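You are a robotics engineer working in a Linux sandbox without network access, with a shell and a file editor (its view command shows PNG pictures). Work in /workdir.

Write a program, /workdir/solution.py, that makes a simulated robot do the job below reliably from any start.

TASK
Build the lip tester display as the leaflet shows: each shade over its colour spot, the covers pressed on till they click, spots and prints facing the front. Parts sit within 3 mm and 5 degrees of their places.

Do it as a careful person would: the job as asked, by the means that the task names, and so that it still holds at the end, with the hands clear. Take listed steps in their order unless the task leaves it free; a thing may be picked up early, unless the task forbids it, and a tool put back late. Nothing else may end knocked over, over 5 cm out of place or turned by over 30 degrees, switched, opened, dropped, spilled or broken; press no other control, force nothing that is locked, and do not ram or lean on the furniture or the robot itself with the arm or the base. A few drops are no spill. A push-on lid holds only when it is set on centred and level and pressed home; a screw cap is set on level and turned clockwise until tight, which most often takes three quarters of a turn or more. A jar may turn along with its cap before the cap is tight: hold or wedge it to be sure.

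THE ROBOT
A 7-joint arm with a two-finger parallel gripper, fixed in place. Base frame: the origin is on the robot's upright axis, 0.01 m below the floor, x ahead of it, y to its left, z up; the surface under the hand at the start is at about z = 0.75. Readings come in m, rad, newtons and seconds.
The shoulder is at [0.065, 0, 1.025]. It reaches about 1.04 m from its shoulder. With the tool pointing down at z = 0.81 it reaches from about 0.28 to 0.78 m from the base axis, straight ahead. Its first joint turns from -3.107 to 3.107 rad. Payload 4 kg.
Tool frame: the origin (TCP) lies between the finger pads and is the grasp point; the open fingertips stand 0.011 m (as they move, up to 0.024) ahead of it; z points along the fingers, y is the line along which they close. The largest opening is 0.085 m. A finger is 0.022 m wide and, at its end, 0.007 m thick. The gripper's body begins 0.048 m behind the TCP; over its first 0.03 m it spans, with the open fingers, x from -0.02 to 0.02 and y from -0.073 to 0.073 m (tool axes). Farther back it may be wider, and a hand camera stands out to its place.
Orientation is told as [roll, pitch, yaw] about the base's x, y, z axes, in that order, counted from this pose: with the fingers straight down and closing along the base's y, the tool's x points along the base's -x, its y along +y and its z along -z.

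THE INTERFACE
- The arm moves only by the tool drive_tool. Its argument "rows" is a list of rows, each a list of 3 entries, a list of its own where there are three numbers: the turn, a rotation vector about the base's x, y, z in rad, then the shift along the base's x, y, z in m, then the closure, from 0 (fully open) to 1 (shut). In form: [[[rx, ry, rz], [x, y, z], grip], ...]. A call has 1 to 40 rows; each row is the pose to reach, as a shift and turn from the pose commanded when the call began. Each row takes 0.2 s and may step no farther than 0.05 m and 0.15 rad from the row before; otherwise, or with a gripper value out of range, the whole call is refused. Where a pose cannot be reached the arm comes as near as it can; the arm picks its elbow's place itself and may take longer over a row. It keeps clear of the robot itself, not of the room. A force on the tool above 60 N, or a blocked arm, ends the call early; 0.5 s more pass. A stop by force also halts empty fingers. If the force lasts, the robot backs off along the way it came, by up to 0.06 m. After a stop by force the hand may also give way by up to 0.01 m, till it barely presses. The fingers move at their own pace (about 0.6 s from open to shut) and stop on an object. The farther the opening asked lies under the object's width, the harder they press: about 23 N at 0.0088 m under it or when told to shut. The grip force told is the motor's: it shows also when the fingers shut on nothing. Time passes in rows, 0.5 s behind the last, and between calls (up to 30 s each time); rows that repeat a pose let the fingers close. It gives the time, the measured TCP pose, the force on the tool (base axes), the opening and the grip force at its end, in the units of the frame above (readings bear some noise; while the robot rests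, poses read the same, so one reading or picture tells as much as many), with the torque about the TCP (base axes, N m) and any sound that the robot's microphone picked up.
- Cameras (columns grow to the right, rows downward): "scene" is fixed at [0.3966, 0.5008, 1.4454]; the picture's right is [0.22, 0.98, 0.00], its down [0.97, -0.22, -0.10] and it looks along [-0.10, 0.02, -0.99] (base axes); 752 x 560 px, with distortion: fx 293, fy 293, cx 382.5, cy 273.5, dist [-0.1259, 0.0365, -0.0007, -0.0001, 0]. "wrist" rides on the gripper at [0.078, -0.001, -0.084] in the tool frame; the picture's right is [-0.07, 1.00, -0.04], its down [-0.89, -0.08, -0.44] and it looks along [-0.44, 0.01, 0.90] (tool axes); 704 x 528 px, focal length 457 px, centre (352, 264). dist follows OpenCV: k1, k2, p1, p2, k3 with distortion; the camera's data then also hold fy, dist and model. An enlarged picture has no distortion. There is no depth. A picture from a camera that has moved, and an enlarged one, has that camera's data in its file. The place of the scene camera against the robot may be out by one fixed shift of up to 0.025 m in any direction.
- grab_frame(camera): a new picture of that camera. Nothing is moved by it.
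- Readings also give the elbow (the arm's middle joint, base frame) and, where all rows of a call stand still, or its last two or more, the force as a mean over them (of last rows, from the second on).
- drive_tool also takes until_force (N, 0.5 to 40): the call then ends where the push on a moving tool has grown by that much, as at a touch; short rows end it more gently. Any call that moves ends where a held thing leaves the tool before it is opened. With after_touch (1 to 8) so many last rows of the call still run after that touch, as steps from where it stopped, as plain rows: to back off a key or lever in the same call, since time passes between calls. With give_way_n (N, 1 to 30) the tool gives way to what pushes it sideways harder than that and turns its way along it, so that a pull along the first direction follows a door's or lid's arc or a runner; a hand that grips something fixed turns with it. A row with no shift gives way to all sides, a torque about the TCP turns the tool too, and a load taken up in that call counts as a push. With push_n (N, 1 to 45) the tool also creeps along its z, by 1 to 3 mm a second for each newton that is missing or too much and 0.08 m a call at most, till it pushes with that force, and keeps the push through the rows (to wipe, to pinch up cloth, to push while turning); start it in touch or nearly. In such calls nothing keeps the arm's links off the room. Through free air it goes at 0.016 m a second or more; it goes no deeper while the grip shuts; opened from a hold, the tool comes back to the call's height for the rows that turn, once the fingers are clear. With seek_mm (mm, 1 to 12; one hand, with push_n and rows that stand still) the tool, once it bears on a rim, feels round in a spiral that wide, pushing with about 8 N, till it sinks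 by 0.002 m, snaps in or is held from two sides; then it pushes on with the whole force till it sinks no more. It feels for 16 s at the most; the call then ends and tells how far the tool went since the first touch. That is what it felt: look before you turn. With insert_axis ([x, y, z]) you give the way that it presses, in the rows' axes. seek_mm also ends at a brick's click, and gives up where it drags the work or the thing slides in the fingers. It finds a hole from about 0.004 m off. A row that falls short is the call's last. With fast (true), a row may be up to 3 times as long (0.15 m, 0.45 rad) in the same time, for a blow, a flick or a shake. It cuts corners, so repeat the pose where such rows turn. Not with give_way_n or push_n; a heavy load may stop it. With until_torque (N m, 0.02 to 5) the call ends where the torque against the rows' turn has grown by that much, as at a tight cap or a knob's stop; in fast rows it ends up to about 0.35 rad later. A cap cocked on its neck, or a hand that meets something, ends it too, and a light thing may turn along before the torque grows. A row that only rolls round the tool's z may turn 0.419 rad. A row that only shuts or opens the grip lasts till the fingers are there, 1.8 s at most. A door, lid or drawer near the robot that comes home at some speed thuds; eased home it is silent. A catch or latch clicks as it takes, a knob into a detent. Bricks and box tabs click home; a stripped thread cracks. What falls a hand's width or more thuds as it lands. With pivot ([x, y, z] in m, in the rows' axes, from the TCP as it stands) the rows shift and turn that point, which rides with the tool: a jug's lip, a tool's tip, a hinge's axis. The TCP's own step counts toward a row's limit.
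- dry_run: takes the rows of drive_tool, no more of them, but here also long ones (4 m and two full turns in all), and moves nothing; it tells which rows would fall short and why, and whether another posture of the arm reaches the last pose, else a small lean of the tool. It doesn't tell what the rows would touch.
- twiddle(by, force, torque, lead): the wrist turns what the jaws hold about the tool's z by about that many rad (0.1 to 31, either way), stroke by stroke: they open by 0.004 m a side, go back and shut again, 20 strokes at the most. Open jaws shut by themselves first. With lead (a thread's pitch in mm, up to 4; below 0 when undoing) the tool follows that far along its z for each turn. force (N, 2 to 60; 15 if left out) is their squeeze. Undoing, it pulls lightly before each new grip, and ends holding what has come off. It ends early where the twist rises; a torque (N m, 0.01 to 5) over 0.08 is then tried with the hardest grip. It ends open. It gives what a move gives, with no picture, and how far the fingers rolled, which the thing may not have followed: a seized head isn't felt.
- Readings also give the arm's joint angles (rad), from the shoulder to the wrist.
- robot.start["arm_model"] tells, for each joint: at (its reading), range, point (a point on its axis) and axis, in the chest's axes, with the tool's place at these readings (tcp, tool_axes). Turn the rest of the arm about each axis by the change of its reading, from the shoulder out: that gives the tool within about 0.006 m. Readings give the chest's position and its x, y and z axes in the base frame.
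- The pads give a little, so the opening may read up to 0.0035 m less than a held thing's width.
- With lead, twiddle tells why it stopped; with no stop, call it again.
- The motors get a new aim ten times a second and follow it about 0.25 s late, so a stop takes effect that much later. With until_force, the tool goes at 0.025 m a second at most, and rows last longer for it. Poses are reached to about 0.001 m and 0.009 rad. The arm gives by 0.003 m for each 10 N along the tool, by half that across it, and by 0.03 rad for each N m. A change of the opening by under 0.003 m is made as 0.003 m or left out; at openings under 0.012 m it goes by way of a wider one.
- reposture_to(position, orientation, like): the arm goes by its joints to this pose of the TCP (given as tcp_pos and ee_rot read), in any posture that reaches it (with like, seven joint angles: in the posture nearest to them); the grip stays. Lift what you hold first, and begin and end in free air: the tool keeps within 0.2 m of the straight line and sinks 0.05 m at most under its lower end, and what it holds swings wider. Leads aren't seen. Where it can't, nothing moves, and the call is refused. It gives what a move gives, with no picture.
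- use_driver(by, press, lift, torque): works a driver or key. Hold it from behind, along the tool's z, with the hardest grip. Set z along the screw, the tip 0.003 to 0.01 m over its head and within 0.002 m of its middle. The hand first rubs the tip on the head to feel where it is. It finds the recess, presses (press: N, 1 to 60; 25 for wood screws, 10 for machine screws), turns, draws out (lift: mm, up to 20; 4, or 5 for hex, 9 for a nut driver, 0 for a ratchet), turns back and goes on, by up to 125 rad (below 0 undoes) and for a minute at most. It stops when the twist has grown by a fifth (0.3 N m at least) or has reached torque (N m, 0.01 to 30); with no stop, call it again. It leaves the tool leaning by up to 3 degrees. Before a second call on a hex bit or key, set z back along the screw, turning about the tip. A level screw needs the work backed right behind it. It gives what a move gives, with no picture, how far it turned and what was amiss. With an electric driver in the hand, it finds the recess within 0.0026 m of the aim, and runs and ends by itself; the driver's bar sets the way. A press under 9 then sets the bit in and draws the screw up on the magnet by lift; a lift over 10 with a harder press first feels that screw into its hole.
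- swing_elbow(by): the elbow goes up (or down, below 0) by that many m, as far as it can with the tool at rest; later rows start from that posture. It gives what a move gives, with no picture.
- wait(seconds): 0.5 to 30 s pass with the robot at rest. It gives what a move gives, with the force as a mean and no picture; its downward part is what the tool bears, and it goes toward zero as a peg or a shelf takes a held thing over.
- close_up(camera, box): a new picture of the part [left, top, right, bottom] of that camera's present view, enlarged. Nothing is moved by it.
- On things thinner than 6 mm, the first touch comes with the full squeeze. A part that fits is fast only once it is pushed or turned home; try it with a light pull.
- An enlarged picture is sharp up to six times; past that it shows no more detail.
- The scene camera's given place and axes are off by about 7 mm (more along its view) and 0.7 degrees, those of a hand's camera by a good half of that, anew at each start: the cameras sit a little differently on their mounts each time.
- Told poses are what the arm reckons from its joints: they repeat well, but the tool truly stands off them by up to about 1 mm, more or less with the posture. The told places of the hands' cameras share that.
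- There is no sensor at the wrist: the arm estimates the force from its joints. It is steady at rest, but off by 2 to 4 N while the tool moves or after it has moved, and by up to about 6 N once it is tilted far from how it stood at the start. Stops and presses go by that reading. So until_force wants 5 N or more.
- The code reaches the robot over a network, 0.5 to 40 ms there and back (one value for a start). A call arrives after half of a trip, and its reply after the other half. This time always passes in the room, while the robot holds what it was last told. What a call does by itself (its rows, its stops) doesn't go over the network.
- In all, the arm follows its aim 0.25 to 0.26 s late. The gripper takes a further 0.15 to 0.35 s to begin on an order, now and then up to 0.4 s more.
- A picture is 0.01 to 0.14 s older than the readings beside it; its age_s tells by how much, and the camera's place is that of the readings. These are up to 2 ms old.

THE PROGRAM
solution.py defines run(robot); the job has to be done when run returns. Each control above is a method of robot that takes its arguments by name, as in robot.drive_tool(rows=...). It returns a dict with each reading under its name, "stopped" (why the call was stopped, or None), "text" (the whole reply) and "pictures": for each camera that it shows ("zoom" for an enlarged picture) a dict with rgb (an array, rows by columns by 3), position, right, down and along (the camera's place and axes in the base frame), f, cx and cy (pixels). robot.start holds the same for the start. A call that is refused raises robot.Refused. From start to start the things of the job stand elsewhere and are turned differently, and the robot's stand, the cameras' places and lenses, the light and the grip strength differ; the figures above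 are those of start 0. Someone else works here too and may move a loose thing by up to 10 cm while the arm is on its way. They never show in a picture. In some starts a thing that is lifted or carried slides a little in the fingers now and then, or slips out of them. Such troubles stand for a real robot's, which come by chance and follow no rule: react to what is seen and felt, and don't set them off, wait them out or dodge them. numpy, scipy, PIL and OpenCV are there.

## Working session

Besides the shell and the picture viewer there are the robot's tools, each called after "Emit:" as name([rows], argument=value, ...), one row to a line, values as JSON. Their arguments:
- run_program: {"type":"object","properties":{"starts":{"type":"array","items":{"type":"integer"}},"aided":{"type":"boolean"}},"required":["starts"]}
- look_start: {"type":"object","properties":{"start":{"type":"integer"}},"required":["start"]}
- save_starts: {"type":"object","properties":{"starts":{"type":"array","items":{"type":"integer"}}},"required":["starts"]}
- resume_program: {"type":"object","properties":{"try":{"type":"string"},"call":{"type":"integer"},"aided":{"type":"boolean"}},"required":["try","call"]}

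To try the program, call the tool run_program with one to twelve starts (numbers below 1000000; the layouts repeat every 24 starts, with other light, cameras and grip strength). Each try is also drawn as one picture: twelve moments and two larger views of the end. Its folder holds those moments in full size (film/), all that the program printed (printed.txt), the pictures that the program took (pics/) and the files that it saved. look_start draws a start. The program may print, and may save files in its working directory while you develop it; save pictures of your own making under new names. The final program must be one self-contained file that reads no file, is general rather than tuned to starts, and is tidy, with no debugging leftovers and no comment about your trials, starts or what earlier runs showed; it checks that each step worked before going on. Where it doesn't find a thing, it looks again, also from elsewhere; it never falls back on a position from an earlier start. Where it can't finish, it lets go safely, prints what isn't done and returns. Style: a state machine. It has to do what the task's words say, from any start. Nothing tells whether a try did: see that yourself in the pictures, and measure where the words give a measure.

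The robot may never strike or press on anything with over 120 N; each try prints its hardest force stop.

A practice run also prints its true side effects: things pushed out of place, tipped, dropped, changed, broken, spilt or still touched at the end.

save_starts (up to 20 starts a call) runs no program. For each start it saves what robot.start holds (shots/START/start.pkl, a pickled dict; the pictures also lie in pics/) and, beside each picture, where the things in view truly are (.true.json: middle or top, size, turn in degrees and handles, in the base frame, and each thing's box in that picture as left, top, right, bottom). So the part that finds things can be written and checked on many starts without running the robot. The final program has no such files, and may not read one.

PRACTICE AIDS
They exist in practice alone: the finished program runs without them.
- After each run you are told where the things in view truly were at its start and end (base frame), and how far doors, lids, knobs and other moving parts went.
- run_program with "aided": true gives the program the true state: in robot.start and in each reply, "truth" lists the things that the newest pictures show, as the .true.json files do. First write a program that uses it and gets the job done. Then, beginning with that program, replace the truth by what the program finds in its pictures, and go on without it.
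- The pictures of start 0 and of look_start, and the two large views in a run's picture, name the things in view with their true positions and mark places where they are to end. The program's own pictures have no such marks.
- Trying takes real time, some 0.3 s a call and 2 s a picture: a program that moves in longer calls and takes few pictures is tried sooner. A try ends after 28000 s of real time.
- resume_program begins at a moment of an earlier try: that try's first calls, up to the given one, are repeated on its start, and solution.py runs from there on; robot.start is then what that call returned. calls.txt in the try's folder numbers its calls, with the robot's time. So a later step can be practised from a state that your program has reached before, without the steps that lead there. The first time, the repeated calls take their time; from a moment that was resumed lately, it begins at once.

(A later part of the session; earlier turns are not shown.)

```bash
cd /workdir && cat src/50_plan* src/60_arm*
```

```text
# ---------------------------------------------------------------- reach and room

SHOULDER = np.array([0.06, 0.0, 1.025])
UPPER_ARM, FOREARM, HAND_LENGTH = 0.421, 0.314, 0.31
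DOWN = np.diag([-1.0, 1.0, -1.0])
LOOSE_HEIGHT = 0.1


def turns(rotvecs):
    return Rotation.from_rotvec(rotvecs).as_matrix()


def stances_of(frames):
    """Tool poses as the wrist's bearing, radius and height from the shoulder, the tool's lean (2) and its twist."""
    wrist = frames[:, :3, 3] - HAND_LENGTH * frames[:, :3, 2] - SHOULDER
    bearing = heading(wrist.T)
    local = turns(-np.outer(bearing, Z)) @ frames[:, :3, :3]
    lean = unit(np.cross(-Z, local[:, :, 2])) * np.arccos(np.clip(-local[:, 2:, 2], -1, 1))
    twist = heading((turns(-lean) @ local)[:, :, 0].T)
    return np.c_[bearing, np.hypot(wrist[:, 0], wrist[:, 1]), wrist[:, 2], lean[:, :2], twist]


def frames_of(stances):
    frames, bearing = np.tile(np.eye(4), (len(stances), 1, 1)), turns(stances[:, :1] * Z)
    frames[:, :3, :3] = bearing @ turns(stances[:, 3:] * [1, 1, 0]) @ turns((stances[:, 5:] + np.pi) * Z) @ DOWN
    frames[:, :3, 3] = (SHOULDER + bearing[:, :, 0] * stances[:, 1:2] + stances[:, 2:3] * Z
                        + HAND_LENGTH * frames[:, :3, 2])
    return frames


def forearms(frames):
    """The wrists' places and the forearms' directions, with the elbow up."""
    wrist = frames[:, :3, 3] - HAND_LENGTH * frames[:, :3, 2]
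    span, out = np.linalg.norm(wrist - SHOULDER, axis=1, keepdims=True), unit(wrist - SHOULDER)
    cosine = np.clip((FOREARM ** 2 + span ** 2 - UPPER_ARM ** 2) / (2 * FOREARM * span), -1, 1)
    return wrist, cosine * out - np.sqrt(1 - cosine ** 2) * unit(Z - out[:, 2:] * out)


def strain(frames):
    """How near to its limits the arm comes at each pose: 0 is at ease, infinity is out of reach."""
    bearing, radius, height, _, _, twist = stances_of(frames).T
    forearm = forearms(frames)[1]
    in_tool = np.einsum('nij,ni->nj', frames[:, :3, :3], forearm)
    sideways = np.c_[-np.sin(bearing), np.cos(bearing), 0 * bearing]
    roll = np.arctan2((frames[:, :3, 2] * sideways).sum(1), (frames[:, :3, 2] * np.cross(sideways, forearm)).sum(1))
    bend = np.arccos(np.clip(in_tool[:, 2], -1, 1))
    last_joint = twist + wrap(heading(in_tool.T) - twist)
    limits = [(np.hypot(radius, height), 0.69, 0.729), (radius, 0.28, 0.2), (height, -0.02, -0.12),
              (np.abs(bearing), 1.45, 1.85), (bend, 1.7, 1.95), (bend, 0.4, 0.12), (np.abs(roll), 0.7, 1.9),
              (np.abs(last_joint), 2.1, 2.8)]
    excess = np.array([np.maximum((value - easy) / (limit - easy), 0) for value, easy, limit in limits])
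    return np.where(excess.max(0) > 1, np.inf, (excess ** 2).sum(0) + 0.05 * np.abs(twist))


class Hand:
    """Points all over the hand at one opening, with the solids that it holds, in the tool frame."""

    def __init__(self, gap, held=()):
        fingers = finger_solids(gap)
        groups = [(fingers[:4], 0.005, 0.0), (fingers[4:], 0.007, 0.001), (HAND_BODY, 0.012, 0.004), (held, 0.008, 0.0)]
        pieces = [(solid, solid.surface(step), margin) for solids, step, margin in groups for solid in solids]
        self.centres = np.array([solid.centre for solid, _, _ in pieces])
        self.radii = np.array([solid.radius + margin for solid, _, margin in pieces])
        self.points = np.vstack([points for _, points, _ in pieces])
        self.piece = np.repeat(np.arange(len(pieces)), [len(points) for _, points, _ in pieces])
        self.margins = np.array([margin for _, _, margin in pieces])[self.piece]

    def lowest(self, frame):
        return apply(frame, self.points)[:, 2].min()

    def room(self, frames, solids, enough):
        """How far hand and forearm keep from the solids at each pose, counted up to what is enough."""
        axes, origins = frames[:, :3, :3].transpose(0, 2, 1), frames[:, None, :3, 3]
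        wrist, forearm = forearms(frames)
        arm = wrist[:, None] - forearm[:, None] * np.linspace(0, 0.25, 6)[:, None]
        balls = np.hstack([arm, self.centres @ axes + origins])
        points, room = self.points @ axes + origins, np.full(len(frames), enough)
        for solid in solids:
            distance = solid.distance(balls)
            room = np.minimum(room, distance[:, :6].min(1) - 0.065)
            near = (distance[:, 6:] - self.radii < room[:, None]) & (room[:, None] > -0.005)
            if near.any():
                which, point = np.nonzero(near[:, self.piece])
                np.minimum.at(room, which, solid.distance(points[which, point]) - self.margins[point])
        return room


empty_hand = lru_cache(64)(Hand)


def rows_along(stances, pace):
    """Poses a row apart through the stances: gently at the start, at the end and near the robot's own pole."""
    fine = np.vstack([np.linspace(a, b, 20) for a, b in zip(stances, stances[1:])])
    frames = frames_of(fine)
    steps = [max(np.divide(apart(a, b), (0.044, 0.13))) / pace for a, b in zip(frames, frames[1:])]
    progress = np.r_[0, np.cumsum(steps * np.interp(fine[1:, 0], (1.35, 1.6), (1, 2)))]
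    count = int(progress[-1]) + 3
    speed = np.minimum(np.minimum(np.arange(count), np.arange(count)[::-1]) + 1, 3)
    marks = np.cumsum(speed) / speed.sum() * progress[-1]
    return frames_of(np.array([np.interp(marks, progress, column) for column in fine.T]).T)


def raised(stance, height):
    height = min(height, 0.55)
    return np.r_[stance[0], min(stance[1], np.sqrt(0.72 ** 2 - height ** 2)), height, stance[3:]]


def route(start, goal, hand, solids, floor):
    """Stances that lead from one pose to another in reach and clear of everything, or None."""
    frames = np.array([start, goal])
    ends, room = stances_of(frames), hand.room(frames, solids, 0.02)

    def free(way):
        path = rows_along(way, 0.5)
        away = np.linalg.norm(path[:, None, :3, 3] - frames[:, :3, 3], axis=2)
        needed = np.minimum((np.minimum(room - 0.002, 0.01) + 0.05 * away).min(1), 0.018)
        return (np.isfinite(strain(path)[away[:, 0] > 0.02]).all()
                and all((hand.room(path[i::3], solids, 0.02) >= needed[i::3]).all() for i in range(3)))

    def climb(end):
        top = np.r_[min(end[0], 1.4), 0.46, 0.5, 0, 0, np.clip(end[5], -2.6, 2.6)]
        steps = np.random.default_rng(0).normal(size=(80, 6)) * [0.2, 0.08, 0.08, 0.15, 0.2, 0.2]
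        exits = (raised(end + step, end[2] + step[2] + 0.08) for step in steps * np.linspace(0, 1.5, 80)[:, None])
        return next((way for way in ([end, exit_, top] for exit_ in exits) if free(way)), None)

    if np.linalg.norm((start - goal)[:2, 3]) < 0.03 and apart(start, goal)[1] < 0.3 and free(ends):
        return list(ends)
    least = ends[:, 2] + np.maximum([floor + LOOSE_HEIGHT - hand.lowest(frame) for frame in frames], 0)
    for height in np.arange(min(least.min(), 0.5), 0.56, 0.04):
        way = [ends[0], *[raised(end, max(own, height)) for end, own in zip(ends, least)], ends[1]]
        if free(way):
            return way
    up = climb(ends[0])
    down = up and climb(ends[1])
    return down and up + down[::-1]


# ---------------------------------------------------------------- grasps

HOVER = 0.055
SPINS = np.array([pose(axes=turn(Z * angle)) for angle in np.radians(np.arange(0, 360, 15))])
TILTS = np.radians([0] + [side * tilt for tilt in (5, 10, 16, 24, 32, 40, 48, 56, 64) for side in (-1, 1)])

# Where a kind may be held: the closing axis, the width, places (x, y), heights of the fingertips' lowest corner
# (the best first) and a cost.
HOLDS = {
    PANEL: [(Y, 47, [(0, 21.5)], (52, 60), 0.0), (X, 8, [(0, 18)], (54, 64), 0.1)],
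    HEADER: [(Y, 5, [(0, 0)], (170, 180), 0.0), (Y, 5, [(-25, 0), (25, 0)], (170, 180), 0.8)],
    STRIP: [(Y, 4, [(x, 0) for x in (0, -20, 20, -40, 40, -48, -54, -59)], (24, 27, 30), 0.0)],
    LIPSTICK: [(Y, 21, [(0, 0)], (16, 18.5, 21, 5, -5), 0.0)],
    GLOSS: [(Y, 18, [(0, 0)], (52, 62, 36, 20), 0.0)],
    COVER: [(Y, 21, [(0, 0)], (24, 31, 14, 3, -6), 0.0)],
    CUP: [(Y, 28, [(0, 0)], (28, 34, 40, 14), 0.0)],
    **{bar: [(Y, 38, [(x, 0) for x in (0, -20, 20, -40, 40, -60, 60)], (2.5,), 0.0)] for bar in BARS},
}
LEANS = {STRIP: (X * 0.13, X * 0.16, X * 0.19), CUP: (Y * 0.13, Y * -0.13)}

# A pose of the tool in a part's frame, the part's width there and how awkward it is.
Grip = namedtuple('Grip', 'frame width cost')


def tilted_tool(closing, tilt):
    ahead = turn(closing * tilt) @ -Z
    return np.c_[np.cross(closing, ahead), closing, ahead]


def holds_on(part):
    """The frame within the part in which its holds are told, and these. A rolled block is held across as it lies."""
    if not part.roll:
        return np.eye(4), HOLDS[part.kind]
    block, axes = part.kind.solids[0], turn(X * part.roll)
    _, width, height = np.abs(block.half @ axes) * 2 / MM
    return (pose((block.centre - axes[:, 2] * height / 2 * MM) * part.scale, axes),
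            [(Y, width, [(x, 0) for x in (0, -20, 20, -40, 40)], (max(height / 8, height - 26),), 0.0)])


def grips_on(part):
    (rest, holds), from_top = holds_on(part), part.upright or part.roll
    bites, tilts = (0.006,) if part.kind in BARS else (0.01,), TILTS
    if not from_top:
        bites, tilts = (0.008, 0.004, 0.0), np.r_[TILTS, np.radians([-110, -90, -75, 75, 90, 110])]
    for axis, width, places, lows, cost in holds:
        width, sides = width * MM * part.scale, (1,) if part.kind.tubes else (1, -1)
        for place, (rank, low), tilt, side, bite in itertools.product(places, enumerate(lows), tilts, sides, bites):
            axes = tilted_tool(axis * side, tilt)
            pad = np.r_[place, low] * MM * part.scale + Z * (bite * np.cos(tilt) + 0.011 * abs(np.sin(tilt)))
            slant = abs(tilt) if from_top else abs(abs(tilt) - QUARTER) / 2
            yield Grip(rest @ pose(pad - axes[:, 2] * (tip_reach(width) - bite), axes), width,
                       cost + 0.2 * rank + slant + slant ** 2 + (place[0] / 50) ** 2 + 40 * (bites[0] - bite))


def ease(frames):
    """The strain of going straight down to each pose."""
    return np.maximum(strain(frames), strain(pose(Z * HOVER) @ frames))


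def crowding(frames, hand, solids, least=0.0008):
    """How tight it is for the hand at each pose; infinite where it would touch something."""
    room, around = hand.room(frames, solids, 0.003), hand.room(pose(Z * 0.008) @ frames, solids, 0.01)
    return np.where(room < least, np.inf, (1 - room / 0.003) ** 2 + (1 - around / 0.01) ** 2)


def pose_costs(frames, hand, solids, **options):
    """How awkward it is to go straight down to each pose; infinite where it cannot be done."""
    costs = ease(frames)
    reached = np.isfinite(costs)
    if reached.any():
        costs[reached] += crowding(frames[reached], hand, solids, **options)
    return costs


def spun(kind, frame):
    """The poses of a part that come to the same: a round one may be turned about its axis."""
    return frame @ (SPINS if kind.tubes else SPINS[:1])


def releases(part, seat):
    """The poses in which a part may be let go at a seat. Some may lean in their opening's mouth and slide home."""
    leaning = [seat @ pose(Z * 0.011 * part.scale, turn(lean)) for lean in LEANS.get(part.kind, ())]
    return np.vstack([spun(part.kind, frame) for frame in (seat, *leaning)])


def opening_at(frame, width, solids):
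    """The widest opening about a part at which the fingers keep clear."""
    gaps = [width + extra for extra in (0.016, 0.012, 0.009, 0.006)]
    rooms = [empty_hand(gap).room(shifted(frame, Z * 0.002)[None], solids, 0.004)[0] for gap in gaps]
    return next(gap for gap, room in zip(gaps, rooms) if room >= min(max(rooms) - 0.0003, (gap - width) / 3))


Transfer = namedtuple('Transfer', 'cost part grip pick release')


def hand_with(part, grip):
    return Hand(grip.width, part.at(inverse(grip.frame)).solids())


def plan_release(part, grip, seat, solids, **options):
    """The cost and pose of the best way to let a part go at a seat."""
    frames = releases(part, seat)
    costs = pose_costs(frames @ grip.frame, empty_hand(grip.width + 0.006), solids, **options)
    costs += 3 * np.linalg.norm(frames[:, :3, 2] - seat[:3, 2], axis=1)
    return costs.min(), frames[costs.argmin()]


def plan_transfer(part, seat, solids, floor):
    """The least awkward transfer of a part to a seat among the solids, or None."""
    grips, found = list(grips_on(part)), []
    bounds = np.array([grip.cost for grip in grips])
    for frames in (spun(part.kind, part.frame), releases(part, seat)):
        bounds += ease(np.vstack([frames @ grip.frame for grip in grips])).reshape(len(grips), -1).min(1)
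    for index in np.argsort(bounds):
        if bounds[index] >= min([transfer.cost + 0.2 for transfer in found], default=np.inf):
            break
        grip = grips[index]
        picks, hand = spun(part.kind, part.frame) @ grip.frame, empty_hand(grip.width + 0.006)
        if hand.room(picks[:1], part.solids(), 0.003)[0] > 0.001:
            costs = pose_costs(picks, hand, solids)
            cost, release = plan_release(part, grip, seat, solids) if np.isfinite(costs).any() else (np.inf, None)
            if np.isfinite(cost):
                found.append(Transfer(grip.cost + costs.min() + cost, part, grip, picks[costs.argmin()], release))
    for transfer in sorted(found, key=lambda transfer: transfer.cost)[:6]:
        ends = pose(Z * HOVER) @ [transfer.pick, transfer.release @ transfer.grip.frame]
        if route(*ends, hand_with(part, transfer.grip), solids, floor):
            return transfer
    return None


def touches(point):
    """Tool poses in which the shut fingertips rest on a point, and how awkward each is."""
    frames = []
    for tilt in np.linspace(-0.3, 0.3, 7):
        axes = tilted_tool(Y, tilt)
        corner = np.array([-0.009 * np.sign(round(axes[2, 0], 6)), 0, tip_reach(0)])
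        frames.append(pose(point) @ SPINS @ pose(-axes @ corner, axes))
    frames = np.vstack(frames)
    return frames, 30 * (1 + frames[:, 2, 2])


def plan_press(part, solids):
    """The pose in which the shut fingertips rest on the top of a standing tube, or None."""
    frames, costs = touches(part.point(0, 0, part.kind.height / MM))
    costs += pose_costs(frames, empty_hand(0), solids)
    return frames[costs.argmin()] if np.isfinite(costs).any() else None


# The tool's pose on top of a part, the shift of the fingertips and that of the part.
Drag = namedtuple('Drag', 'part frame shift travel')


def plan_drag(part, solids):
    """The drag with the fingertips that gets a part clearest of its neighbours, or None. A lying tube rolls."""
    skin, hand = part.skin(), empty_hand(0)

    def room(travel):
        distance = np.min([solid.distance(skin + travel) for solid in solids[:-1]], axis=0).clip(None, 0.05)
        return distance.min() + distance.mean() - 0.3 * max(np.linalg.norm((part.centre + travel)[:2]), 0.68)

    shifts = [0.026 * level(angle) for angle in np.radians(np.arange(0, 360, 15))]
    travels = [(shift + part.axis * (shift @ part.axis)) / 2 if part.kind.tubes else shift for shift in shifts]
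    frames, costs = touches(np.r_[part.centre[:2], skin[:, 2].max()])
    costs += pose_costs(frames, hand, solids)
    for shift, travel in sorted(zip(shifts, travels), key=lambda pair: -room(pair[1])):
        total = costs + pose_costs(pose(shift) @ frames, hand, solids) - np.abs(frames[:, :3, 0] @ unit(shift))
        if room(travel) > room(0) + 0.002 and np.isfinite(total).any():
            return Drag(part, frames[total.argmin()], shift, travel)
    return None


# ---------------------------------------------------------------- sliding a holder

SLIDE_GAP, SLIDE_STEP = 0.072, 0.01
HOPELESS = 10

# The tool's poses, a step apart, with the sides of its open fingers against a holder or a part in it.
Slide = namedtuple('Slide', 'holder frames')


def finger_rests(part, side):
    """Tool poses with both open fingers just clear of the front (-1) or the back (1) of a part."""
    _, depth, height = part.kind.solids[0].half * part.scale
    for flip, tilt in itertools.product((1, -1), np.radians(np.arange(-36, 37, 6))):
        axes = tilted_tool(X * flip, tilt)
        outward = axes[:, 0] * np.sign(axes[1, 0] * side)
        hooked = axes[1, 2] * side > 0
        bite = 0.012 if hooked else 0.008
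        corner = np.array([0, side * (depth + 0.003 + hooked * bite * abs(np.tan(tilt))), 2 * height - bite])
        yield part.frame @ pose(corner + 0.011 * outward - tip_reach(SLIDE_GAP) * axes[:, 2], axes)


def plan_slide(holder, handle, side, drawback, steps, scene):
    """The best slide of a holder by one side of a handle, or None if none is worth it.

    The drawback is a function of the holder's motion. Paths are arcs along which two fingers push without slipping.
    """
    others, hand, found = scene.obstacles(scene.group(holder)), empty_hand(SLIDE_GAP), []
    skin, ahead = holder.skin()[::3], -side * handle.frame[:3, 1]

    def room(motion):
        return min(solid.distance(apply(motion, skin)).min() for solid in others[:-1])

    needed = min(room(np.eye(4)) - 0.001, 0.015)
    for skew, curve in itertools.product((0, -0.2, 0.2, -0.4, 0.4), (0, -1.2, 1.2, -2.4, 2.4)):
        step = shifted(turned(np.eye(4), Z * curve * SLIDE_STEP, holder.centre), turn(Z * skew) @ ahead * SLIDE_STEP)
        path = [np.eye(4)]
        while len(path) <= steps and room(path[-1] @ step) > needed:
            path = path + [path[-1] @ step]
            found.append((drawback(path[-1]) + 0.5 + 0.04 * len(path) * (1 + abs(skew) + abs(curve) / 6), path))
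    rests = np.array(list(finger_rests(handle, side)))
    first = pose_costs(rests, hand, scene.obstacles()) + 2 * (1 + rests[:, 2, 2])
    for cost, path in sorted(found, key=lambda entry: entry[0])[:40]:
        costs = first + pose_costs(path[-1] @ rests, hand, others)
        if cost < drawback(np.eye(4)) and np.isfinite(costs).any():
            return Slide(holder, np.array(path) @ rests[costs.argmin()])
    return None


def reach_drawback(demands, motion):
    """Each demand is tool poses that ride with a holder and their costs; one pose of each has to be in reach."""
    return sum(np.min(costs + ease(motion @ frames), initial=HOPELESS) for frames, costs in demands)


def pick_demand(part, seat, solids):
    grips = list(grips_on(part))
    return (np.array([part.frame @ grip.frame for grip in grips]),
            np.array([grip.cost + plan_release(part, grip, seat, solids)[0] for grip in grips]))


def seat_demand(part, solids):
    grips = [grip for grip in grips_on(part) if grip.cost < 2.5]
    frames = np.vstack([releases(part, part.frame) @ grip.frame for grip in grips])
    costs = np.repeat([grip.cost for grip in grips], len(frames) // len(grips))
    return frames, costs + crowding(frames, empty_hand(grips[0].width + 0.006), solids)
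# ---------------------------------------------------------------- the arm

class Arm:
    """Moves the tool. Rows are reckoned from the measured pose, so a short move takes up what a long one missed."""

    def __init__(self, robot):
        self.robot, self.opening, self.sounds = robot, OPEN, []
        self.note(robot.start)

    def note(self, reply):
        self.frame = pose(reply['tcp_pos'], Rotation.from_euler('xyz', reply['ee_rot']).as_matrix() @ DOWN)
        self.gap, self.force, self.joints = reply['finger_gap'], reply['contact_force'], reply['joint angles']
        self.dropped = 'left the tool' in (reply.get('stopped') or '')
        if reply.get('heard'):
            self.sounds.append(str(reply['heard']))
        return reply

    def drive(self, frames, **options):
        """Runs through the poses and tells whether it got to the last."""
        closure = float(np.clip(1 - self.opening / OPEN, 0, 1))
        for first in range(0, len(frames), 40):
            rows = [[rotvec_of(frame @ inverse(self.frame)).tolist(), (frame - self.frame)[:3, 3].tolist(), closure]
                    for frame in frames[first:first + 40]]
            reply = self.note(self.robot.drive_tool(rows=rows, **options))
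            if reply['stopped'] or 'out of reach' in reply['text']:
                return False
        return True

    def follow(self, way, pace):
        frames = rows_along(way, pace)
        return self.drive([*frames, frames[-1]])

    def line_to(self, goal, step, **options):
        start = self.frame
        count = int(max(np.divide(apart(start, goal), (step, 0.04)))) + 1
        shift, rotvec = (goal - start)[:3, 3], rotvec_of(goal @ inverse(start))
        return self.drive([shifted(turned(start, rotvec * share, start[:3, 3]), shift * share)
                           for share in np.arange(1, count + 1) / count], **options)

    def shift(self, by, step, **options):
        return self.line_to(shifted(self.frame, by), step, **options)

    def open_to(self, gap):
        self.opening = gap
        self.drive([self.frame])

    def rest(self, seconds):
        self.note(self.robot.wait(seconds=seconds))

    def seek(self):
        self.drive([self.frame] * 2, push_n=10, seek_mm=4, insert_axis=[0, 0, -1])

    def raise_elbow(self):
        if abs(self.joints[2]) > 0.9:
            with suppress(self.robot.Refused):
                self.note(self.robot.swing_elbow(by=0.3))

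    def unwind(self):
        """Takes up the plain posture, elbow up, high over the table."""
        bearing = float(np.clip(stances_of(self.frame[None])[0, 0], 0, 1.2))
        home = frames_of(np.array([[bearing, 0.45, 0.385, 0, 0, 0]]))[0]
        angles = Rotation.from_matrix(home[:3, :3] @ DOWN).as_euler('xyz')
        self.note(self.robot.reposture_to(position=home[:3, 3].tolist(), orientation=angles.tolist(),
                                          like=[bearing, 0.33, 0, 1.3, 0, 1.5, 0]))
```

```bash
cd /workdir && cat src/70_scout*
```

```text
# ---------------------------------------------------------------- looking about

TABLE_HEIGHT = 0.745
WORK_AREA = (-0.25, -0.45), (1.0, 1.0)
SURVEY_RINGS = (0.46, (80, 50, 20, -10, -35)), (0.72, (-25, -3, 19, 41, 63, 85))
SIDES = np.array([Z] + [level(bearing) * np.sin(tilt) + Z * np.cos(tilt)
                        for tilt in (0.25, 0.45, 0.65, 0.85) for bearing in np.radians(np.arange(0, 360, 24))])


class Scout:
    """Carries the wrist camera about and keeps the scene up to date."""

    def __init__(self, arm):
        self.arm, self.scene, self.mount, self.held = arm, None, np.eye(4), None
        self.lens = View(arm.robot.grab_frame(camera='wrist')['pictures']['wrist'], self.mount)
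        self.camera = inverse(arm.frame) @ self.lens.told
        self.views = []

    def hand(self):
        held = self.held.at(inverse(self.arm.frame) @ self.held.frame).solids() if self.held else ()
        return Hand(max(self.arm.gap, self.arm.opening), held)

    def way_to(self, goal):
        if self.scene is None:
            return route(self.arm.frame, goal, self.hand(), [], TABLE_HEIGHT)
        return route(self.arm.frame, goal, self.hand(), self.scene.obstacles([self.held]), self.scene.floor)

    def moving(self, move, *arguments, **options):
        """Makes a move of the arm; what is held goes along."""
        start, gap = self.arm.frame, self.arm.gap
        arrived = move(*arguments, **options)
        if self.held:
            self.held.frame = self.arm.frame @ inverse(start) @ self.held.frame
            if self.arm.dropped or self.arm.gap < 0.6 * gap:
                part, self.held = self.held, None
                self.scene.forget(part)
                raise Trouble(f'the {part.kind.name} slipped out of the fingers')
        return arrived

    def travel(self, goal):
        """Moves through free air."""
        for attempt in range(3):
            way = self.way_to(goal)
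            if way is None:
                raise Trouble('there is no free way')
            arrived = self.moving(self.arm.follow, way, 0.8 if self.held or attempt else 1.0)
            self.moving(self.arm.raise_elbow)
            if arrived:
                return
            if attempt and not self.held:
                self.arm.unwind()
        raise Trouble('the arm does not get there')

    def snap(self, points=None):
        """A picture from where the hand is, enlarged about the points if any are given."""
        if points is None:
            picture = self.arm.robot.grab_frame(camera='wrist')['pictures']['wrist']
        else:
            self.lens.told = self.arm.frame @ self.camera
            pixels, size = self.lens.project(points), self.lens.size
            half = size * np.clip(((np.ptp(pixels, axis=0) + 90) / size).max(), 0.4, 1) / 2
            middle = np.clip((pixels.min(0) + pixels.max(0)) / 2, half, size - half)
            corners = np.r_[middle - half, middle + half].round(2).tolist()
            picture = self.arm.robot.close_up(camera='wrist', box=corners)['pictures']['zoom']
        return View(picture, self.mount, [solid.moved(self.arm.frame) for solid in finger_solids(self.arm.gap)])

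    def aimed(self, eye, target, twist, leeway):
        """The tool pose that puts the camera at the eye, aimed at the target within a leeway that spares the arm."""
        outward = level(heading(target - SHOULDER) + twist)
        along = unit(target - eye)
        relief = swing(along, -Z - 0.2 * outward)
        along = turn(relief * min(1, leeway / (np.linalg.norm(relief) + 1e-9))) @ along
        down = unit(np.cross(along, np.cross(outward, Z)))
        return pose(eye, np.c_[np.cross(down, along), down, along]) @ inverse(self.camera)

    def look_at(self, points, earlier=(), slant=0.5, facing=None, but=(), headroom=0.1, twist=0.0, near=0.24):
        """Takes a picture of the points from a new side, about this slant off the vertical. None if it cannot."""
        target, few = points.mean(0), points[::len(points) // 30 + 1]
        nearest = max(near, 2.3 * np.linalg.norm(points - target, axis=1).max())
        merits = -np.abs(np.arccos(SIDES[:, 2]) - slant)
        if earlier:
            known = unit([view.eye - target for view in earlier])
            merits += 2 * np.minimum(np.arccos(np.clip(SIDES @ known.T, -1, 1)).min(1), 0.7)
        if facing is not None:
            merits += np.where(SIDES @ facing > 0.3, 2 * SIDES @ facing, -np.inf)
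        variants = (0, 0.2), (0.08, 0.2), (0.17, 0.2), (0.04, 0.0)
        frames = np.array([self.aimed(target + side * (nearest + extra), target, twist, leeway)
                           for extra, leeway in variants for side in SIDES])
        merits = np.concatenate([merits - 2 * extra for extra, _ in variants]) - strain(frames)
        merits -= 0.5 * np.linalg.norm((frames - self.arm.frame)[:, :3, 3], axis=1)
        merits[frames[:, 2, 3] < self.scene.floor + headroom] = -np.inf
        past_fingers = in_sight(np.vstack([apply(frame, few) for frame in inverse(frames)]), self.camera[:3, 3],
                                [(finger_solids(self.arm.opening), 0.002)]).reshape(len(frames), -1)
        hiding = [(self.scene.solids(but) + self.scene.clutter, 0.002)]
        for index in np.nonzero(np.isfinite(merits))[0]:
            eye = (frames[index] @ self.camera)[:3, 3]
            merits[index] += 4 * (in_sight(few, eye, hiding) & past_fingers[index]).mean()
        hand, solids = self.hand(), self.scene.obstacles()
        for index in np.argsort(-merits)[:min(80, np.isfinite(merits).sum())]:
            if hand.room(frames[[index]], solids, 0.03)[0] >= 0.03 and self.way_to(frames[index]):
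                self.travel(frames[index])
                return self.snap(points)
        return None

    def look_round(self, points, slants, **options):
        views = []
        for slant in slants:
            views += filter(None, [self.look_at(points, views, slant, **options)])
        return views

    def look_over(self, place, radius, slants):
        """Pictures of a patch of the table."""
        ring = [np.r_[place[:2], self.scene.floor + 0.03] + radius * level(angle) for angle in np.arange(12) * np.pi / 6]
        return self.look_round(np.array(ring), slants)

    def survey(self, offset=0.0):
        """Pictures of the whole table from high above."""
        views = []
        for radius, bearings in SURVEY_RINGS:
            for bearing in np.radians(bearings) - offset:
                outward = level(bearing)
                eye = np.r_[SHOULDER[:2], TABLE_HEIGHT + 0.455] + radius * outward
                self.travel(pose(eye, np.c_[np.cross(outward, Z), -outward, -Z]) @ inverse(self.camera))
                views.append(self.snap())
        return views

    # ---- checking what is known

    def refit(self, part, views, slack=0.003):
        """A copy of the part fitted to the views."""
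        solids = self.scene.solids([part])
        if between(part.axis, Z) > 0.08 and len(views) > 1:
            return fit_lying(part, views, solids)
        return fit_standing(part, views, solids, slack)

    def glance(self, part, least, slack=0.002):
        """The part's pose, corrected by a picture from where the hand is. None if that shows it is not there."""
        views = [self.snap()]
        if sum(len(points) for _, points, _ in visible_edges(part, views, self.scene.solids([part]))) < 30:
            return part.frame
        seen = self.refit(part, views, slack)
        return seen.frame if seen.match > least else None

    def inspect(self, part):
        """Looks closely at a part and corrects its place. False if the pictures show that it is not there."""
        views = self.look_round(part.skin(), (0.55, 0.55) if part.upright else (0.5, 0.5, 0.3),
                                but=self.scene.group(part))
        fitted = self.refit(part, views, 0.004)
        if 0.25 < fitted.match < 0.75 and part.upright and len(views) > 1:
            askew = fit_askew(part, views, self.scene.solids([part]))
            fitted = askew if askew.match > max(0.7, fitted.match + 0.12) else fitted
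        part.match, part.views = fitted.match, [] if part.known else views
        if part.match > FOUND:
            self.scene.move(part, fitted.frame)
        return part.match > FOUND or not visible_edges(part, views, self.scene.solids([part]))

    def read_faces(self, part, reading):
        """Looks at a part's front and back in turn, the nearer one first. Gives its pose for each, and the reading."""
        sides, half = [part.at(part.frame), turned_over(part, Z)], part.kind.solids[0].half / MM
        for side in sorted(sides, key=lambda s: s.frame[:3, 1] @ (SHOULDER - s.centre)):
            points = np.array([side.point(*half * (x, -1, z)) for x in np.linspace(-0.85, 0.85, 7) for z in (1.1, 2)])
            views = []
            for _ in range(2):
                views += filter(None, [self.look_at(points, views, 0.8, -side.frame[:3, 1], [part])])
                result = reading(side, views + part.views, self.scene.solids([part]))
                if result is not None:
                    yield side.frame, result
                    break

    def read_shade(self, tube):
        """The colour of a tube's body. A shiny gloss shows it best from low down."""
        views = tube.views
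        if tube.kind is GLOSS and tube.upright:
            body = np.array([tube.point(*level(z) * 9 + Z * z) for z in range(25, 50)])
            low_views = self.look_round(body, (0.85,), but=[tube])
            views = low_views if self.refit(tube, low_views, 0.002).match > 0.4 else views
        return side_colour(tube, views, self.scene.solids([tube]), *(28, 49) if tube.kind is GLOSS else (6, 24))

    def study(self, part):
        """Finds out which way round a part stands, and its shade or those of its spots."""
        about = pose(axes=turn(Z * np.pi))
        if part.kind in (LIPSTICK, GLOSS):
            part.colour = self.read_shade(part)
            part.known = part.colour is not None
        elif part.kind in (PANEL, TRAY):
            sides = [fit(part.at(frame), part.views, resting(part, 0.001), self.scene.solids([part]), 0.002)
                     for frame in (part.frame, part.frame @ about)]
            part.frame = best_of(sides).frame
            part.known = abs(sides[0].match - sides[1].match) > 0.1
        elif part.kind in BARS:
            for frame, spots in self.read_faces(part, spot_colours):
                part.frame, part.colour, part.known = frame if spots else frame @ about, spots or None, True
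                if spots:
                    break
        elif part.kind in (HEADER, STRIP):
            for frame, printed in self.read_faces(part, printed_poses):
                if printed or part.upright:
                    part.frame, part.known = printed[0] if printed else frame @ about, True
                    break
        part.views = []

    def study_new(self):
        """Studies what has just been found, now that it is known what may hide it."""
        for part in self.scene.parts:
            if part.views and not part.known:
                self.study(part)
            part.views = []

    # ---- finding things

    def find_base(self):
        """Finds the base, and by it the table's height, the size of the kit and how the camera sits."""
        chart, yaws = Chart(self.views, *WORK_AREA, 0.004), np.radians(np.arange(0, 360, 3))
        base = best_of(chart.search(Part(BASE, pose(Z * TABLE_HEIGHT), scale), yaws, 1)[0]
                       for scale in (0.94, 0.98, 1.02, 1.06))
        ways, self.scene = resting(base, 0.01, 0.01), Scene(base)
        views = self.views + self.look_round(base.skin(), (0.0, 0.65, 0.65, 0.65), but=[base], headroom=0.27)
        mount = np.eye(4)
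        for reach in (0.016, 0.016, 0.012, 0.003):
            trials = []
            for yaw in (0, np.pi):
                self.mount[:] = mount
                side = fit(base.at(base.seat(0, 0, 0, yaw)), views, ways, reach=reach, sizing=0.03, mounting=1)
                trials.append((side, self.mount.copy()))
            base, mount = max(trials, key=lambda trial: trial[0].match)
        self.mount[:] = mount if base.match >= 0.65 else np.eye(4)
        if base.match < 0.65:
            raise Trouble('the display base was not found')
        self.scene, self.views = Scene(base), views

    def calibrate(self):
        """Refines the camera's mount with near pictures of the base, taken with the hand turned this way and that."""
        scene, base, views = self.scene, self.scene.base, list(self.views)
        for twist, share in ((-1.5, 1.0), (-1.5, 0.3), (0.0, 0.3), (1.5, 0.3), (1.5, 1.0)):
            points = base.centre + share * (base.skin() - base.centre)
            views += self.look_round(points, (0.3,), but=[base], twist=twist, near=0.17)
        for reach in (0.004, 0.002):
            fit(base, views, resting(base, 0.01, 0.01), scene.solids([base]), reach, sizing=0.03, mounting=1)
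        for part in scene.parts[1:]:
            part.frame, part.scale = shifted(part.frame, Z * (base.frame[2, 3] - scene.floor)), base.scale
        scene.floor, scene.scale = base.frame[2, 3], base.scale

    def find_large(self):
        """Finds the rack with what stands in it, the tray and the bars."""
        scene, chart = self.scene, Chart(self.views, *WORK_AREA, 0.004)
        for guess in scene.standing(FULL_RACK, chart, 4):
            extent = np.vstack([guess.skin(), guess.skin() + Z * 0.15])
            views = self.look_round(extent, (0.5, 0.6), headroom=0.27)
            near = Chart(self.views + views, guess.centre - 0.2, guess.centre + 0.2, 0.003)
            found = scene.standing(FULL_RACK, near, 3)
            if found and found[0].match > 0.68:
                break
        else:
            raise Trouble('the rack was not found')
        rack = scene.add(Part(RACK, found[0].frame, scene.scale))
        for kind, y, yaw in RACK_SLOTS:
            scene.add(Part(kind, rack.seat(0, y, 5, yaw), scene.scale), rack).views = near.views
        self.views = near.views
        if not scene.adopt(scene.standing(TRAY, chart, 3), 1):
            raise Trouble('the tray was not found')
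        bars = scene.adopt(scene.standing(LIPSTICK_BAR, chart, 3)
                           + scene.standing(GLOSS_BAR, chart, 3), 2)
        self.map_clutter(self.views)
        self.calibrate()
        for part in [rack, *scene.all(TRAY), *bars]:
            self.inspect(part)
        marks = np.array([whiteness(bar, scene.solids([bar])) for bar in bars])
        for bar, mark in zip(bars, marks):
            bar.kind = LIPSTICK_BAR if mark > marks.sum() - mark else GLOSS_BAR
        self.study_new()

    def map_clutter(self, views):
        """Notes the things that are not of the kit. A leaflet that was seen once is kept in mind."""
        scene = self.scene
        found = clutter_in(views, scene.solids(), scene.floor)
        boards = [solid for solid in scene.clutter if not solid.round] or [solid for solid in found if not solid.round]
        scene.clutter = boards + [solid for solid in found if solid.round]

    def find(self, kind, views, low, high, sure=0.72):
        """Searches the views for missing things of a kind, and looks closely at each that seems to be one."""
        scene, chart = self.scene, Chart(views, low, high, 0.002 if kind.tubes else 0.003)
        count = 100 if kind is LIPSTICK else 20 if kind.tubes else 5
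        for search in (partial(scene.standing, count=count), scene.tumbled):
            refuted = []
            for part in search(kind, chart) if scene.lacks(kind) else ():
                if not scene.lacks(kind) or part.match < sure - 0.32 or len(refuted) == 3:
                    break
                fresh = all(np.linalg.norm(part.centre - place) > 0.008 for place in refuted)
                if fresh and not scene.taken(part, scene.solids()) and not self.confirm(part, sure):
                    refuted.append(part.centre)

    def confirm(self, part, sure):
        """Adds a missing part to the scene if a close look bears out that it is there."""
        scene = self.scene
        if scene.lacks(part.kind):
            self.inspect(scene.add(part, part.holder or scene.holder_of(part)))
            mistaken = part.kind in BARS and not any(bar.kind in BARS for bar in scene.parts[:-1]) and (
                whiteness(part, scene.solids([part])) > 0) != (part.kind is LIPSTICK_BAR)
            if part.match > sure and not mistaken and not scene.taken(part, scene.solids([part, part.holder])):
                scene.missed.pop(part.kind, None)
            else:
                scene.forget(part)
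        return part in scene.parts

    def follow(self, holder, views):
        """Finds the base, the rack or the tray again near where it was."""
        scene = self.scene
        chart = Chart(views, holder.centre - 0.3, holder.centre + 0.3, 0.003)
        guesses = [holder] + chart.search(holder.at(pose(Z * scene.floor, holder.frame[:3, :3])), np.radians(np.arange(-60, 61, 2)), 3)
        trials = []
        for frame in [guess.frame for guess in guesses]:
            scene.move(holder, frame)
            trials.append(self.refit(holder, views, 0.006))
        best = best_of(trials)
        scene.move(holder, (best if best.match > max(FOUND, trials[0].match + 0.05) else trials[0]).frame)

    def review(self, views):
        """Holds what is known against new pictures: follows holders that moved and forgets parts that are gone."""
        scene = self.scene
        shown = [part for part in scene.parts
                 if any(view.frames(part.skin()).mean() > 0.7 for view in views)]
        for part in shown:
            if part.kind not in STOCK:
                self.follow(part, views)
        bearing = [part.holder for part in scene.parts]
        if any(part.kind in BARS and part.holder is scene.base for part in scene.parts):
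            bearing += scene.all(PANEL)
        for part in shown:
            if part.kind in STOCK and part not in bearing and visible_edges(part, views, scene.solids([part])):
                if self.refit(part, views).match < FOUND and not self.inspect(part):
                    scene.miss(part)
```

```bash
cd /workdir && sed -n 1,260p src/80_job*
```

```text
# ---------------------------------------------------------------- the job

TRIES = 12
LEEWAY = 0.041
SAG = 0.009


class Seat:
    """A place of the display: what belongs there, on which other seat's part, where, and how deep it goes in."""

    def __init__(self, kind, below, foot, depth=0, spot=None):
        self.kind, self.below, self.foot, self.depth, self.spot = kind, below, foot, depth, spot
        self.part = None

    @property
    def filled(self):
        """The part that is there, or one as it will be."""
        return self.part or Part(self.kind, self.place.frame, self.below.filled.scale)

    @property
    def place(self):
        holder = self.below.filled
        return Place(holder, holder.seat(*self.foot), self.depth * MM * holder.scale)

    def holds(self, part):
        """Whether a part is at this seat."""
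        distance, angle = apart(part.frame, self.place.frame)
        return distance < 0.004 and (between(part.axis, Z) if part.kind.tubes else angle) < 0.07

    def barred_by(self, part):
        return any(solid.distance(self.filled.skin()).min() < 0 for solid in part.solids())


def leaflet(base):
    """The seats, step by step."""
    ground = Seat(BASE, None, None)
    ground.part = base
    left, right, cup, strip, header = (Seat(kind, ground, foot) for kind, foot in BASE_SLOTS)
    low, high = Seat(LIPSTICK_BAR, ground, (0, -15, 44), 12), Seat(GLOSS_BAR, ground, (0, 31.5, 84), 12)
    lipsticks, glosses = ([Seat(kind, bar, (x, 0, 5), spot=spot) for spot, x in enumerate(POCKETS)]
                          for kind, bar in ((LIPSTICK, low), (GLOSS, high)))
    covers = [Seat(COVER, lipstick, (0, 0, 28), 22) for lipstick in lipsticks]
    return [[left, right], [low], [high], lipsticks, glosses, covers, [cup], [strip], [header]]


class Job:
    """The state machine. Each state is a method that returns the next one."""

    def __init__(self, robot):
        self.arm = Arm(robot)
        self.scout = Scout(self.arm)
        self.scene = self.seat = self.part = self.place = self.origin = self.transfer = self.stroke = self.hover = None
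        self.steps, self.tries, self.homes = [], Counter(), {}
        self.parking, self.misses, self.shortfall = False, 0, 0.0

    @property
    def seats(self):
        return list(itertools.chain(*self.steps))

    def run(self):
        state = self.survey
        while state:
            try:
                state = state()
            except (Trouble, self.arm.robot.Refused) as trouble:
                state = self.after(trouble, state)
        missing = Counter(seat.kind.name for seat in self.seats if not seat.part)
        if self.steps and not missing:
            print('The display is built.')
        else:
            print('Not done:', ', '.join(f'{count} x {name}' for name, count in missing.items()) or 'the whole display')

    def after(self, trouble, state):
        """The state that follows a trouble."""
        print(f'{state.__name__}: {trouble}')
        self.tries[self.seat] += 1
        if state == self.finish:
            return None
        if self.tries[self.seat] > (TRIES if self.steps else 2):
            return self.finish
        return self.recover if self.steps else self.survey

    # ---- finding out what to do

    def survey(self):
        """Finds everything on the table."""
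        scout = self.scout
        self.arm.unwind()
        scout.scene = None
        scout.views = scout.survey(0.1 * self.tries[None])
        scout.find_base()
        scout.find_large()
        scene = self.scene = scout.scene
        tray = scene.all(TRAY)[0]
        scout.views += scout.look_over(tray.centre, 0.15, (0.0, 0.5, 0.5))
        for kind in (GLOSS, CUP, LIPSTICK, COVER):
            area = (tray.centre - 0.25, tray.centre + 0.25) if kind in (GLOSS, COVER) else WORK_AREA
            scout.find(kind, scout.views, *area)
        scout.study_new()
        scout.map_clutter(scout.views)
        scout.views = []
        self.steps = leaflet(scene.base)
        return self.choose

    def choose(self):
        """Picks the next seat of the leaflet, and a part and a grip for it."""
        scene, self.part = self.scene, None
        for seat in self.seats:
            seat.part = seat.part if seat.part in scene.parts else None
        step = next((step for step in self.steps if not all(seat.part for seat in step)), [])
        seats = sorted((seat for seat in step if not seat.part),
                       key=lambda seat: -np.linalg.norm(seat.place.frame[:3, 3] - SHOULDER))
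        self.seat = seats[0] if seats else None
        self.tries[self.seat] += 1
        if self.tries[self.seat] > TRIES:
            return self.finish
        if not seats:
            return self.tidy
        kind = self.seat.kind
        loose = [part for part in scene.all(kind) if part not in [seat.part for seat in step]]
        if len(loose) < len(seats):
            return self.search
        self.part = next((part for part in loose if not part.known and not part.roll), None)
        if self.part:
            return self.examine
        if kind is STRIP and self.plan_rack_pull() or kind is LIPSTICK and len(seats) == 4 and self.plan_base_pull(np.inf):
            return self.slide
        pairs = self.matches(seats, loose)
        for seat, part in pairs:
            if seat.holds(part):
                self.seat, self.part, part.holder = seat, part, seat.below.part
                return self.press if part.kind is COVER else self.check
        pairs = [(seat, part) for seat, part in pairs if not any(seat.barred_by(p) for p in loose if p is not part)]
        relays = [(self.seat, seat.part) for seat in step if seat.part and seat.kind is PANEL]
        if self.plan_direct(seats, pairs) or self.plan_regrip(pairs) or self.plan_direct(seats, relays):
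            self.part = self.transfer.part
            return self.approach
        if kind in (CUP, STRIP, HEADER) and self.plan_base_pull(5):
            return self.slide
        low = [part for part in loose if not part.upright or part.kind in BARS]
        self.stroke = first_of(plan_drag(part, scene.obstacles([part])) for part in low)
        if self.stroke:
            return self.drag
        print(f'choose: no grip brings a {kind.name} to its place')
        return self.search

    def examine(self):
        """Looks again at the parts whose shade or front is in doubt."""
        for part in [part for part in self.scene.all(self.seat.kind) if not part.known]:
            self.part = part
            if not self.scout.inspect(part):
                raise Trouble(f'the {part.kind.name} is not where it was')
            self.scout.study(part)
        return self.choose

    def matches(self, seats, loose):
        """The pairs of a seat and a part that may go there: a shade goes over its spot."""
        if self.seat.spot is None:
            return list(itertools.product(seats, loose))
        bar = self.seat.below.part
        if bar.colour is None:
            self.scout.study(bar)
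        if bar.colour is None:
            raise Trouble('the spots cannot be seen')
        order, clearness = pair_shades([bar.colour[seat.spot] for seat in seats], [part.colour for part in loose])
        if clearness < 0.35 and self.tries[self.seat] < 4:
            for part in loose:
                part.known = False
            raise Trouble('the shades are hard to tell')
        return [(seat, loose[index]) for seat, index in zip(seats, order)]

    def transfer_of(self, part, start, goal):
        plan = plan_transfer(part.at(start), goal, self.scene.obstacles([part]), self.scene.floor)
        return plan and plan._replace(part=part)

    def plan_direct(self, seats, pairs):
        for seat in seats:
            plans = [self.transfer_of(part, part.frame, seat.place.frame) for other, part in pairs if other is seat]
            if any(plans):
                self.seat, self.place, self.parking = seat, seat.place, False
                self.transfer = min(filter(None, plans), key=lambda plan: plan.cost)
                return True
        return False

    def plan_regrip(self, pairs):
        """Plans to put a part down, once or twice, so that it can then be taken with a grip that suits its seat."""
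        for seat, part in pairs:
            stops = self.scene.stops(part) + self.scene.stands(part)
            firsts = {stop: self.transfer_of(part, part.frame, stop.frame) for stop in stops}
            lasts = {stop: any(firsts.values()) and self.transfer_of(part, stop.frame, seat.place.frame)
                     for stop in stops}
            costs = {(a, b): firsts[a].cost + lasts[b].cost + HOPELESS * (a is not b)
                     for a, b in itertools.product(stops, stops) if firsts[a] and lasts[b]}
            for a, b in sorted(costs, key=costs.get):
                if a is b or self.transfer_of(part, a.frame, b.frame):
                    self.transfer, self.place, self.parking = firsts[a], a, True
                    return True
        return False

    # ---- making room

    def strayed(self, holder, motion=np.eye(4)):
        """Whether a holder, after this motion, is too far from where it belongs."""
        distance, angle = apart(motion @ holder.frame, self.homes.get(holder, holder.frame))
        return distance > LEEWAY or angle > 0.4

    def plan_nearer(self, holder, handles, demands, steps, penalty):
        """Plans a slide of a holder toward the arm, if that makes the demands easier to meet."""
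        def drawback(motion):
            return reach_drawback(demands, motion) + (penalty if self.strayed(holder, motion) else 0)

        sides = [np.sign(handle.frame[:2, 1] @ (handle.centre - SHOULDER)[:2]) for handle in handles]
        self.stroke = first_of(plan_slide(holder, handle, side, drawback, steps, self.scene)
                               for handle, side in zip(handles, sides))
        return self.stroke

    def plan_rack_pull(self):
        """Plans a slide that brings the cards in the rack well within reach."""
        scene, rack = self.scene, self.scene.rack
        demands = [pick_demand(part, seat.place.frame, scene.obstacles(scene.group(rack)))
                   for seat in self.seats for part in scene.group(rack) if part.kind is seat.kind]
        handles = [part for part in scene.group(rack) if part.kind is STRIP and part.upright]
        return self.plan_nearer(rack, handles, demands, 28, 2.5)

    def plan_base_pull(self, penalty):
        """Plans a slide of the base, if one of its last seats would be out of reach."""
        scene, last = self.scene, [seat for seat in self.seats if seat.kind in (CUP, STRIP, HEADER) and not seat.part]
        built = [scene.base] + [seat.filled for seat in self.seats if seat not in last]
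        demands = [seat_demand(seat.filled, [solid for part in built for solid in part.solids()]) for seat in last]
        return (reach_drawback(demands, pose(0.012 * level(heading(scene.base.centre)))) >= HOPELESS
                and self.plan_nearer(scene.base, [scene.base, *scene.all(LIPSTICK_BAR)], demands, 4, penalty))

    def slide(self):
        """Slides a holder a short way with the sides of the open fingers, and looks where it got to."""
        arm, holder, frames = self.arm, self.stroke.holder, self.stroke.frames[:9]
        arm.opening = SLIDE_GAP
        self.scout.travel(shifted(frames[0], Z * HOVER))
        if self.scout.glance(holder, 0.4, 0.003) is not None:
            self.homes.setdefault(holder, holder.frame)
            self.hover, give = arm.frame, unit((frames[-1] - frames[0])[:3, 3]) * 0.006
            arm.line_to(frames[0], 0.005, until_force=8)
            if apart(arm.frame, frames[0])[0] < 0.005:
                arm.line_to(shifted(frames[-1], give), 0.004, until_force=25)
                arm.shift(-give, 0.004)
                reached = min(frames, key=lambda frame: apart(frame, arm.frame))
                self.scene.move(holder, reached @ inverse(frames[0]) @ holder.frame)
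            self.rise()
        self.scout.follow(holder, self.scout.look_over(holder.centre, 0.14, (0.3, 0.5)))
        return self.choose

    def drag(self):
        """Draws a part away from its neighbours with the fingertips on its top."""
        arm, (self.part, top, shift, travel) = self.arm, self.stroke
        arm.opening = 0
        self.scout.travel(shifted(top, Z * 0.035))
        if self.scout.glance(self.part, 0.4) is not None:
            self.hover = arm.frame
            arm.line_to(shifted(top, -Z * 0.006), 0.002, until_force=6)
            if apart(arm.frame, top)[0] < 0.004:
                pressed = shifted(arm.frame, -Z * 0.0025)
```

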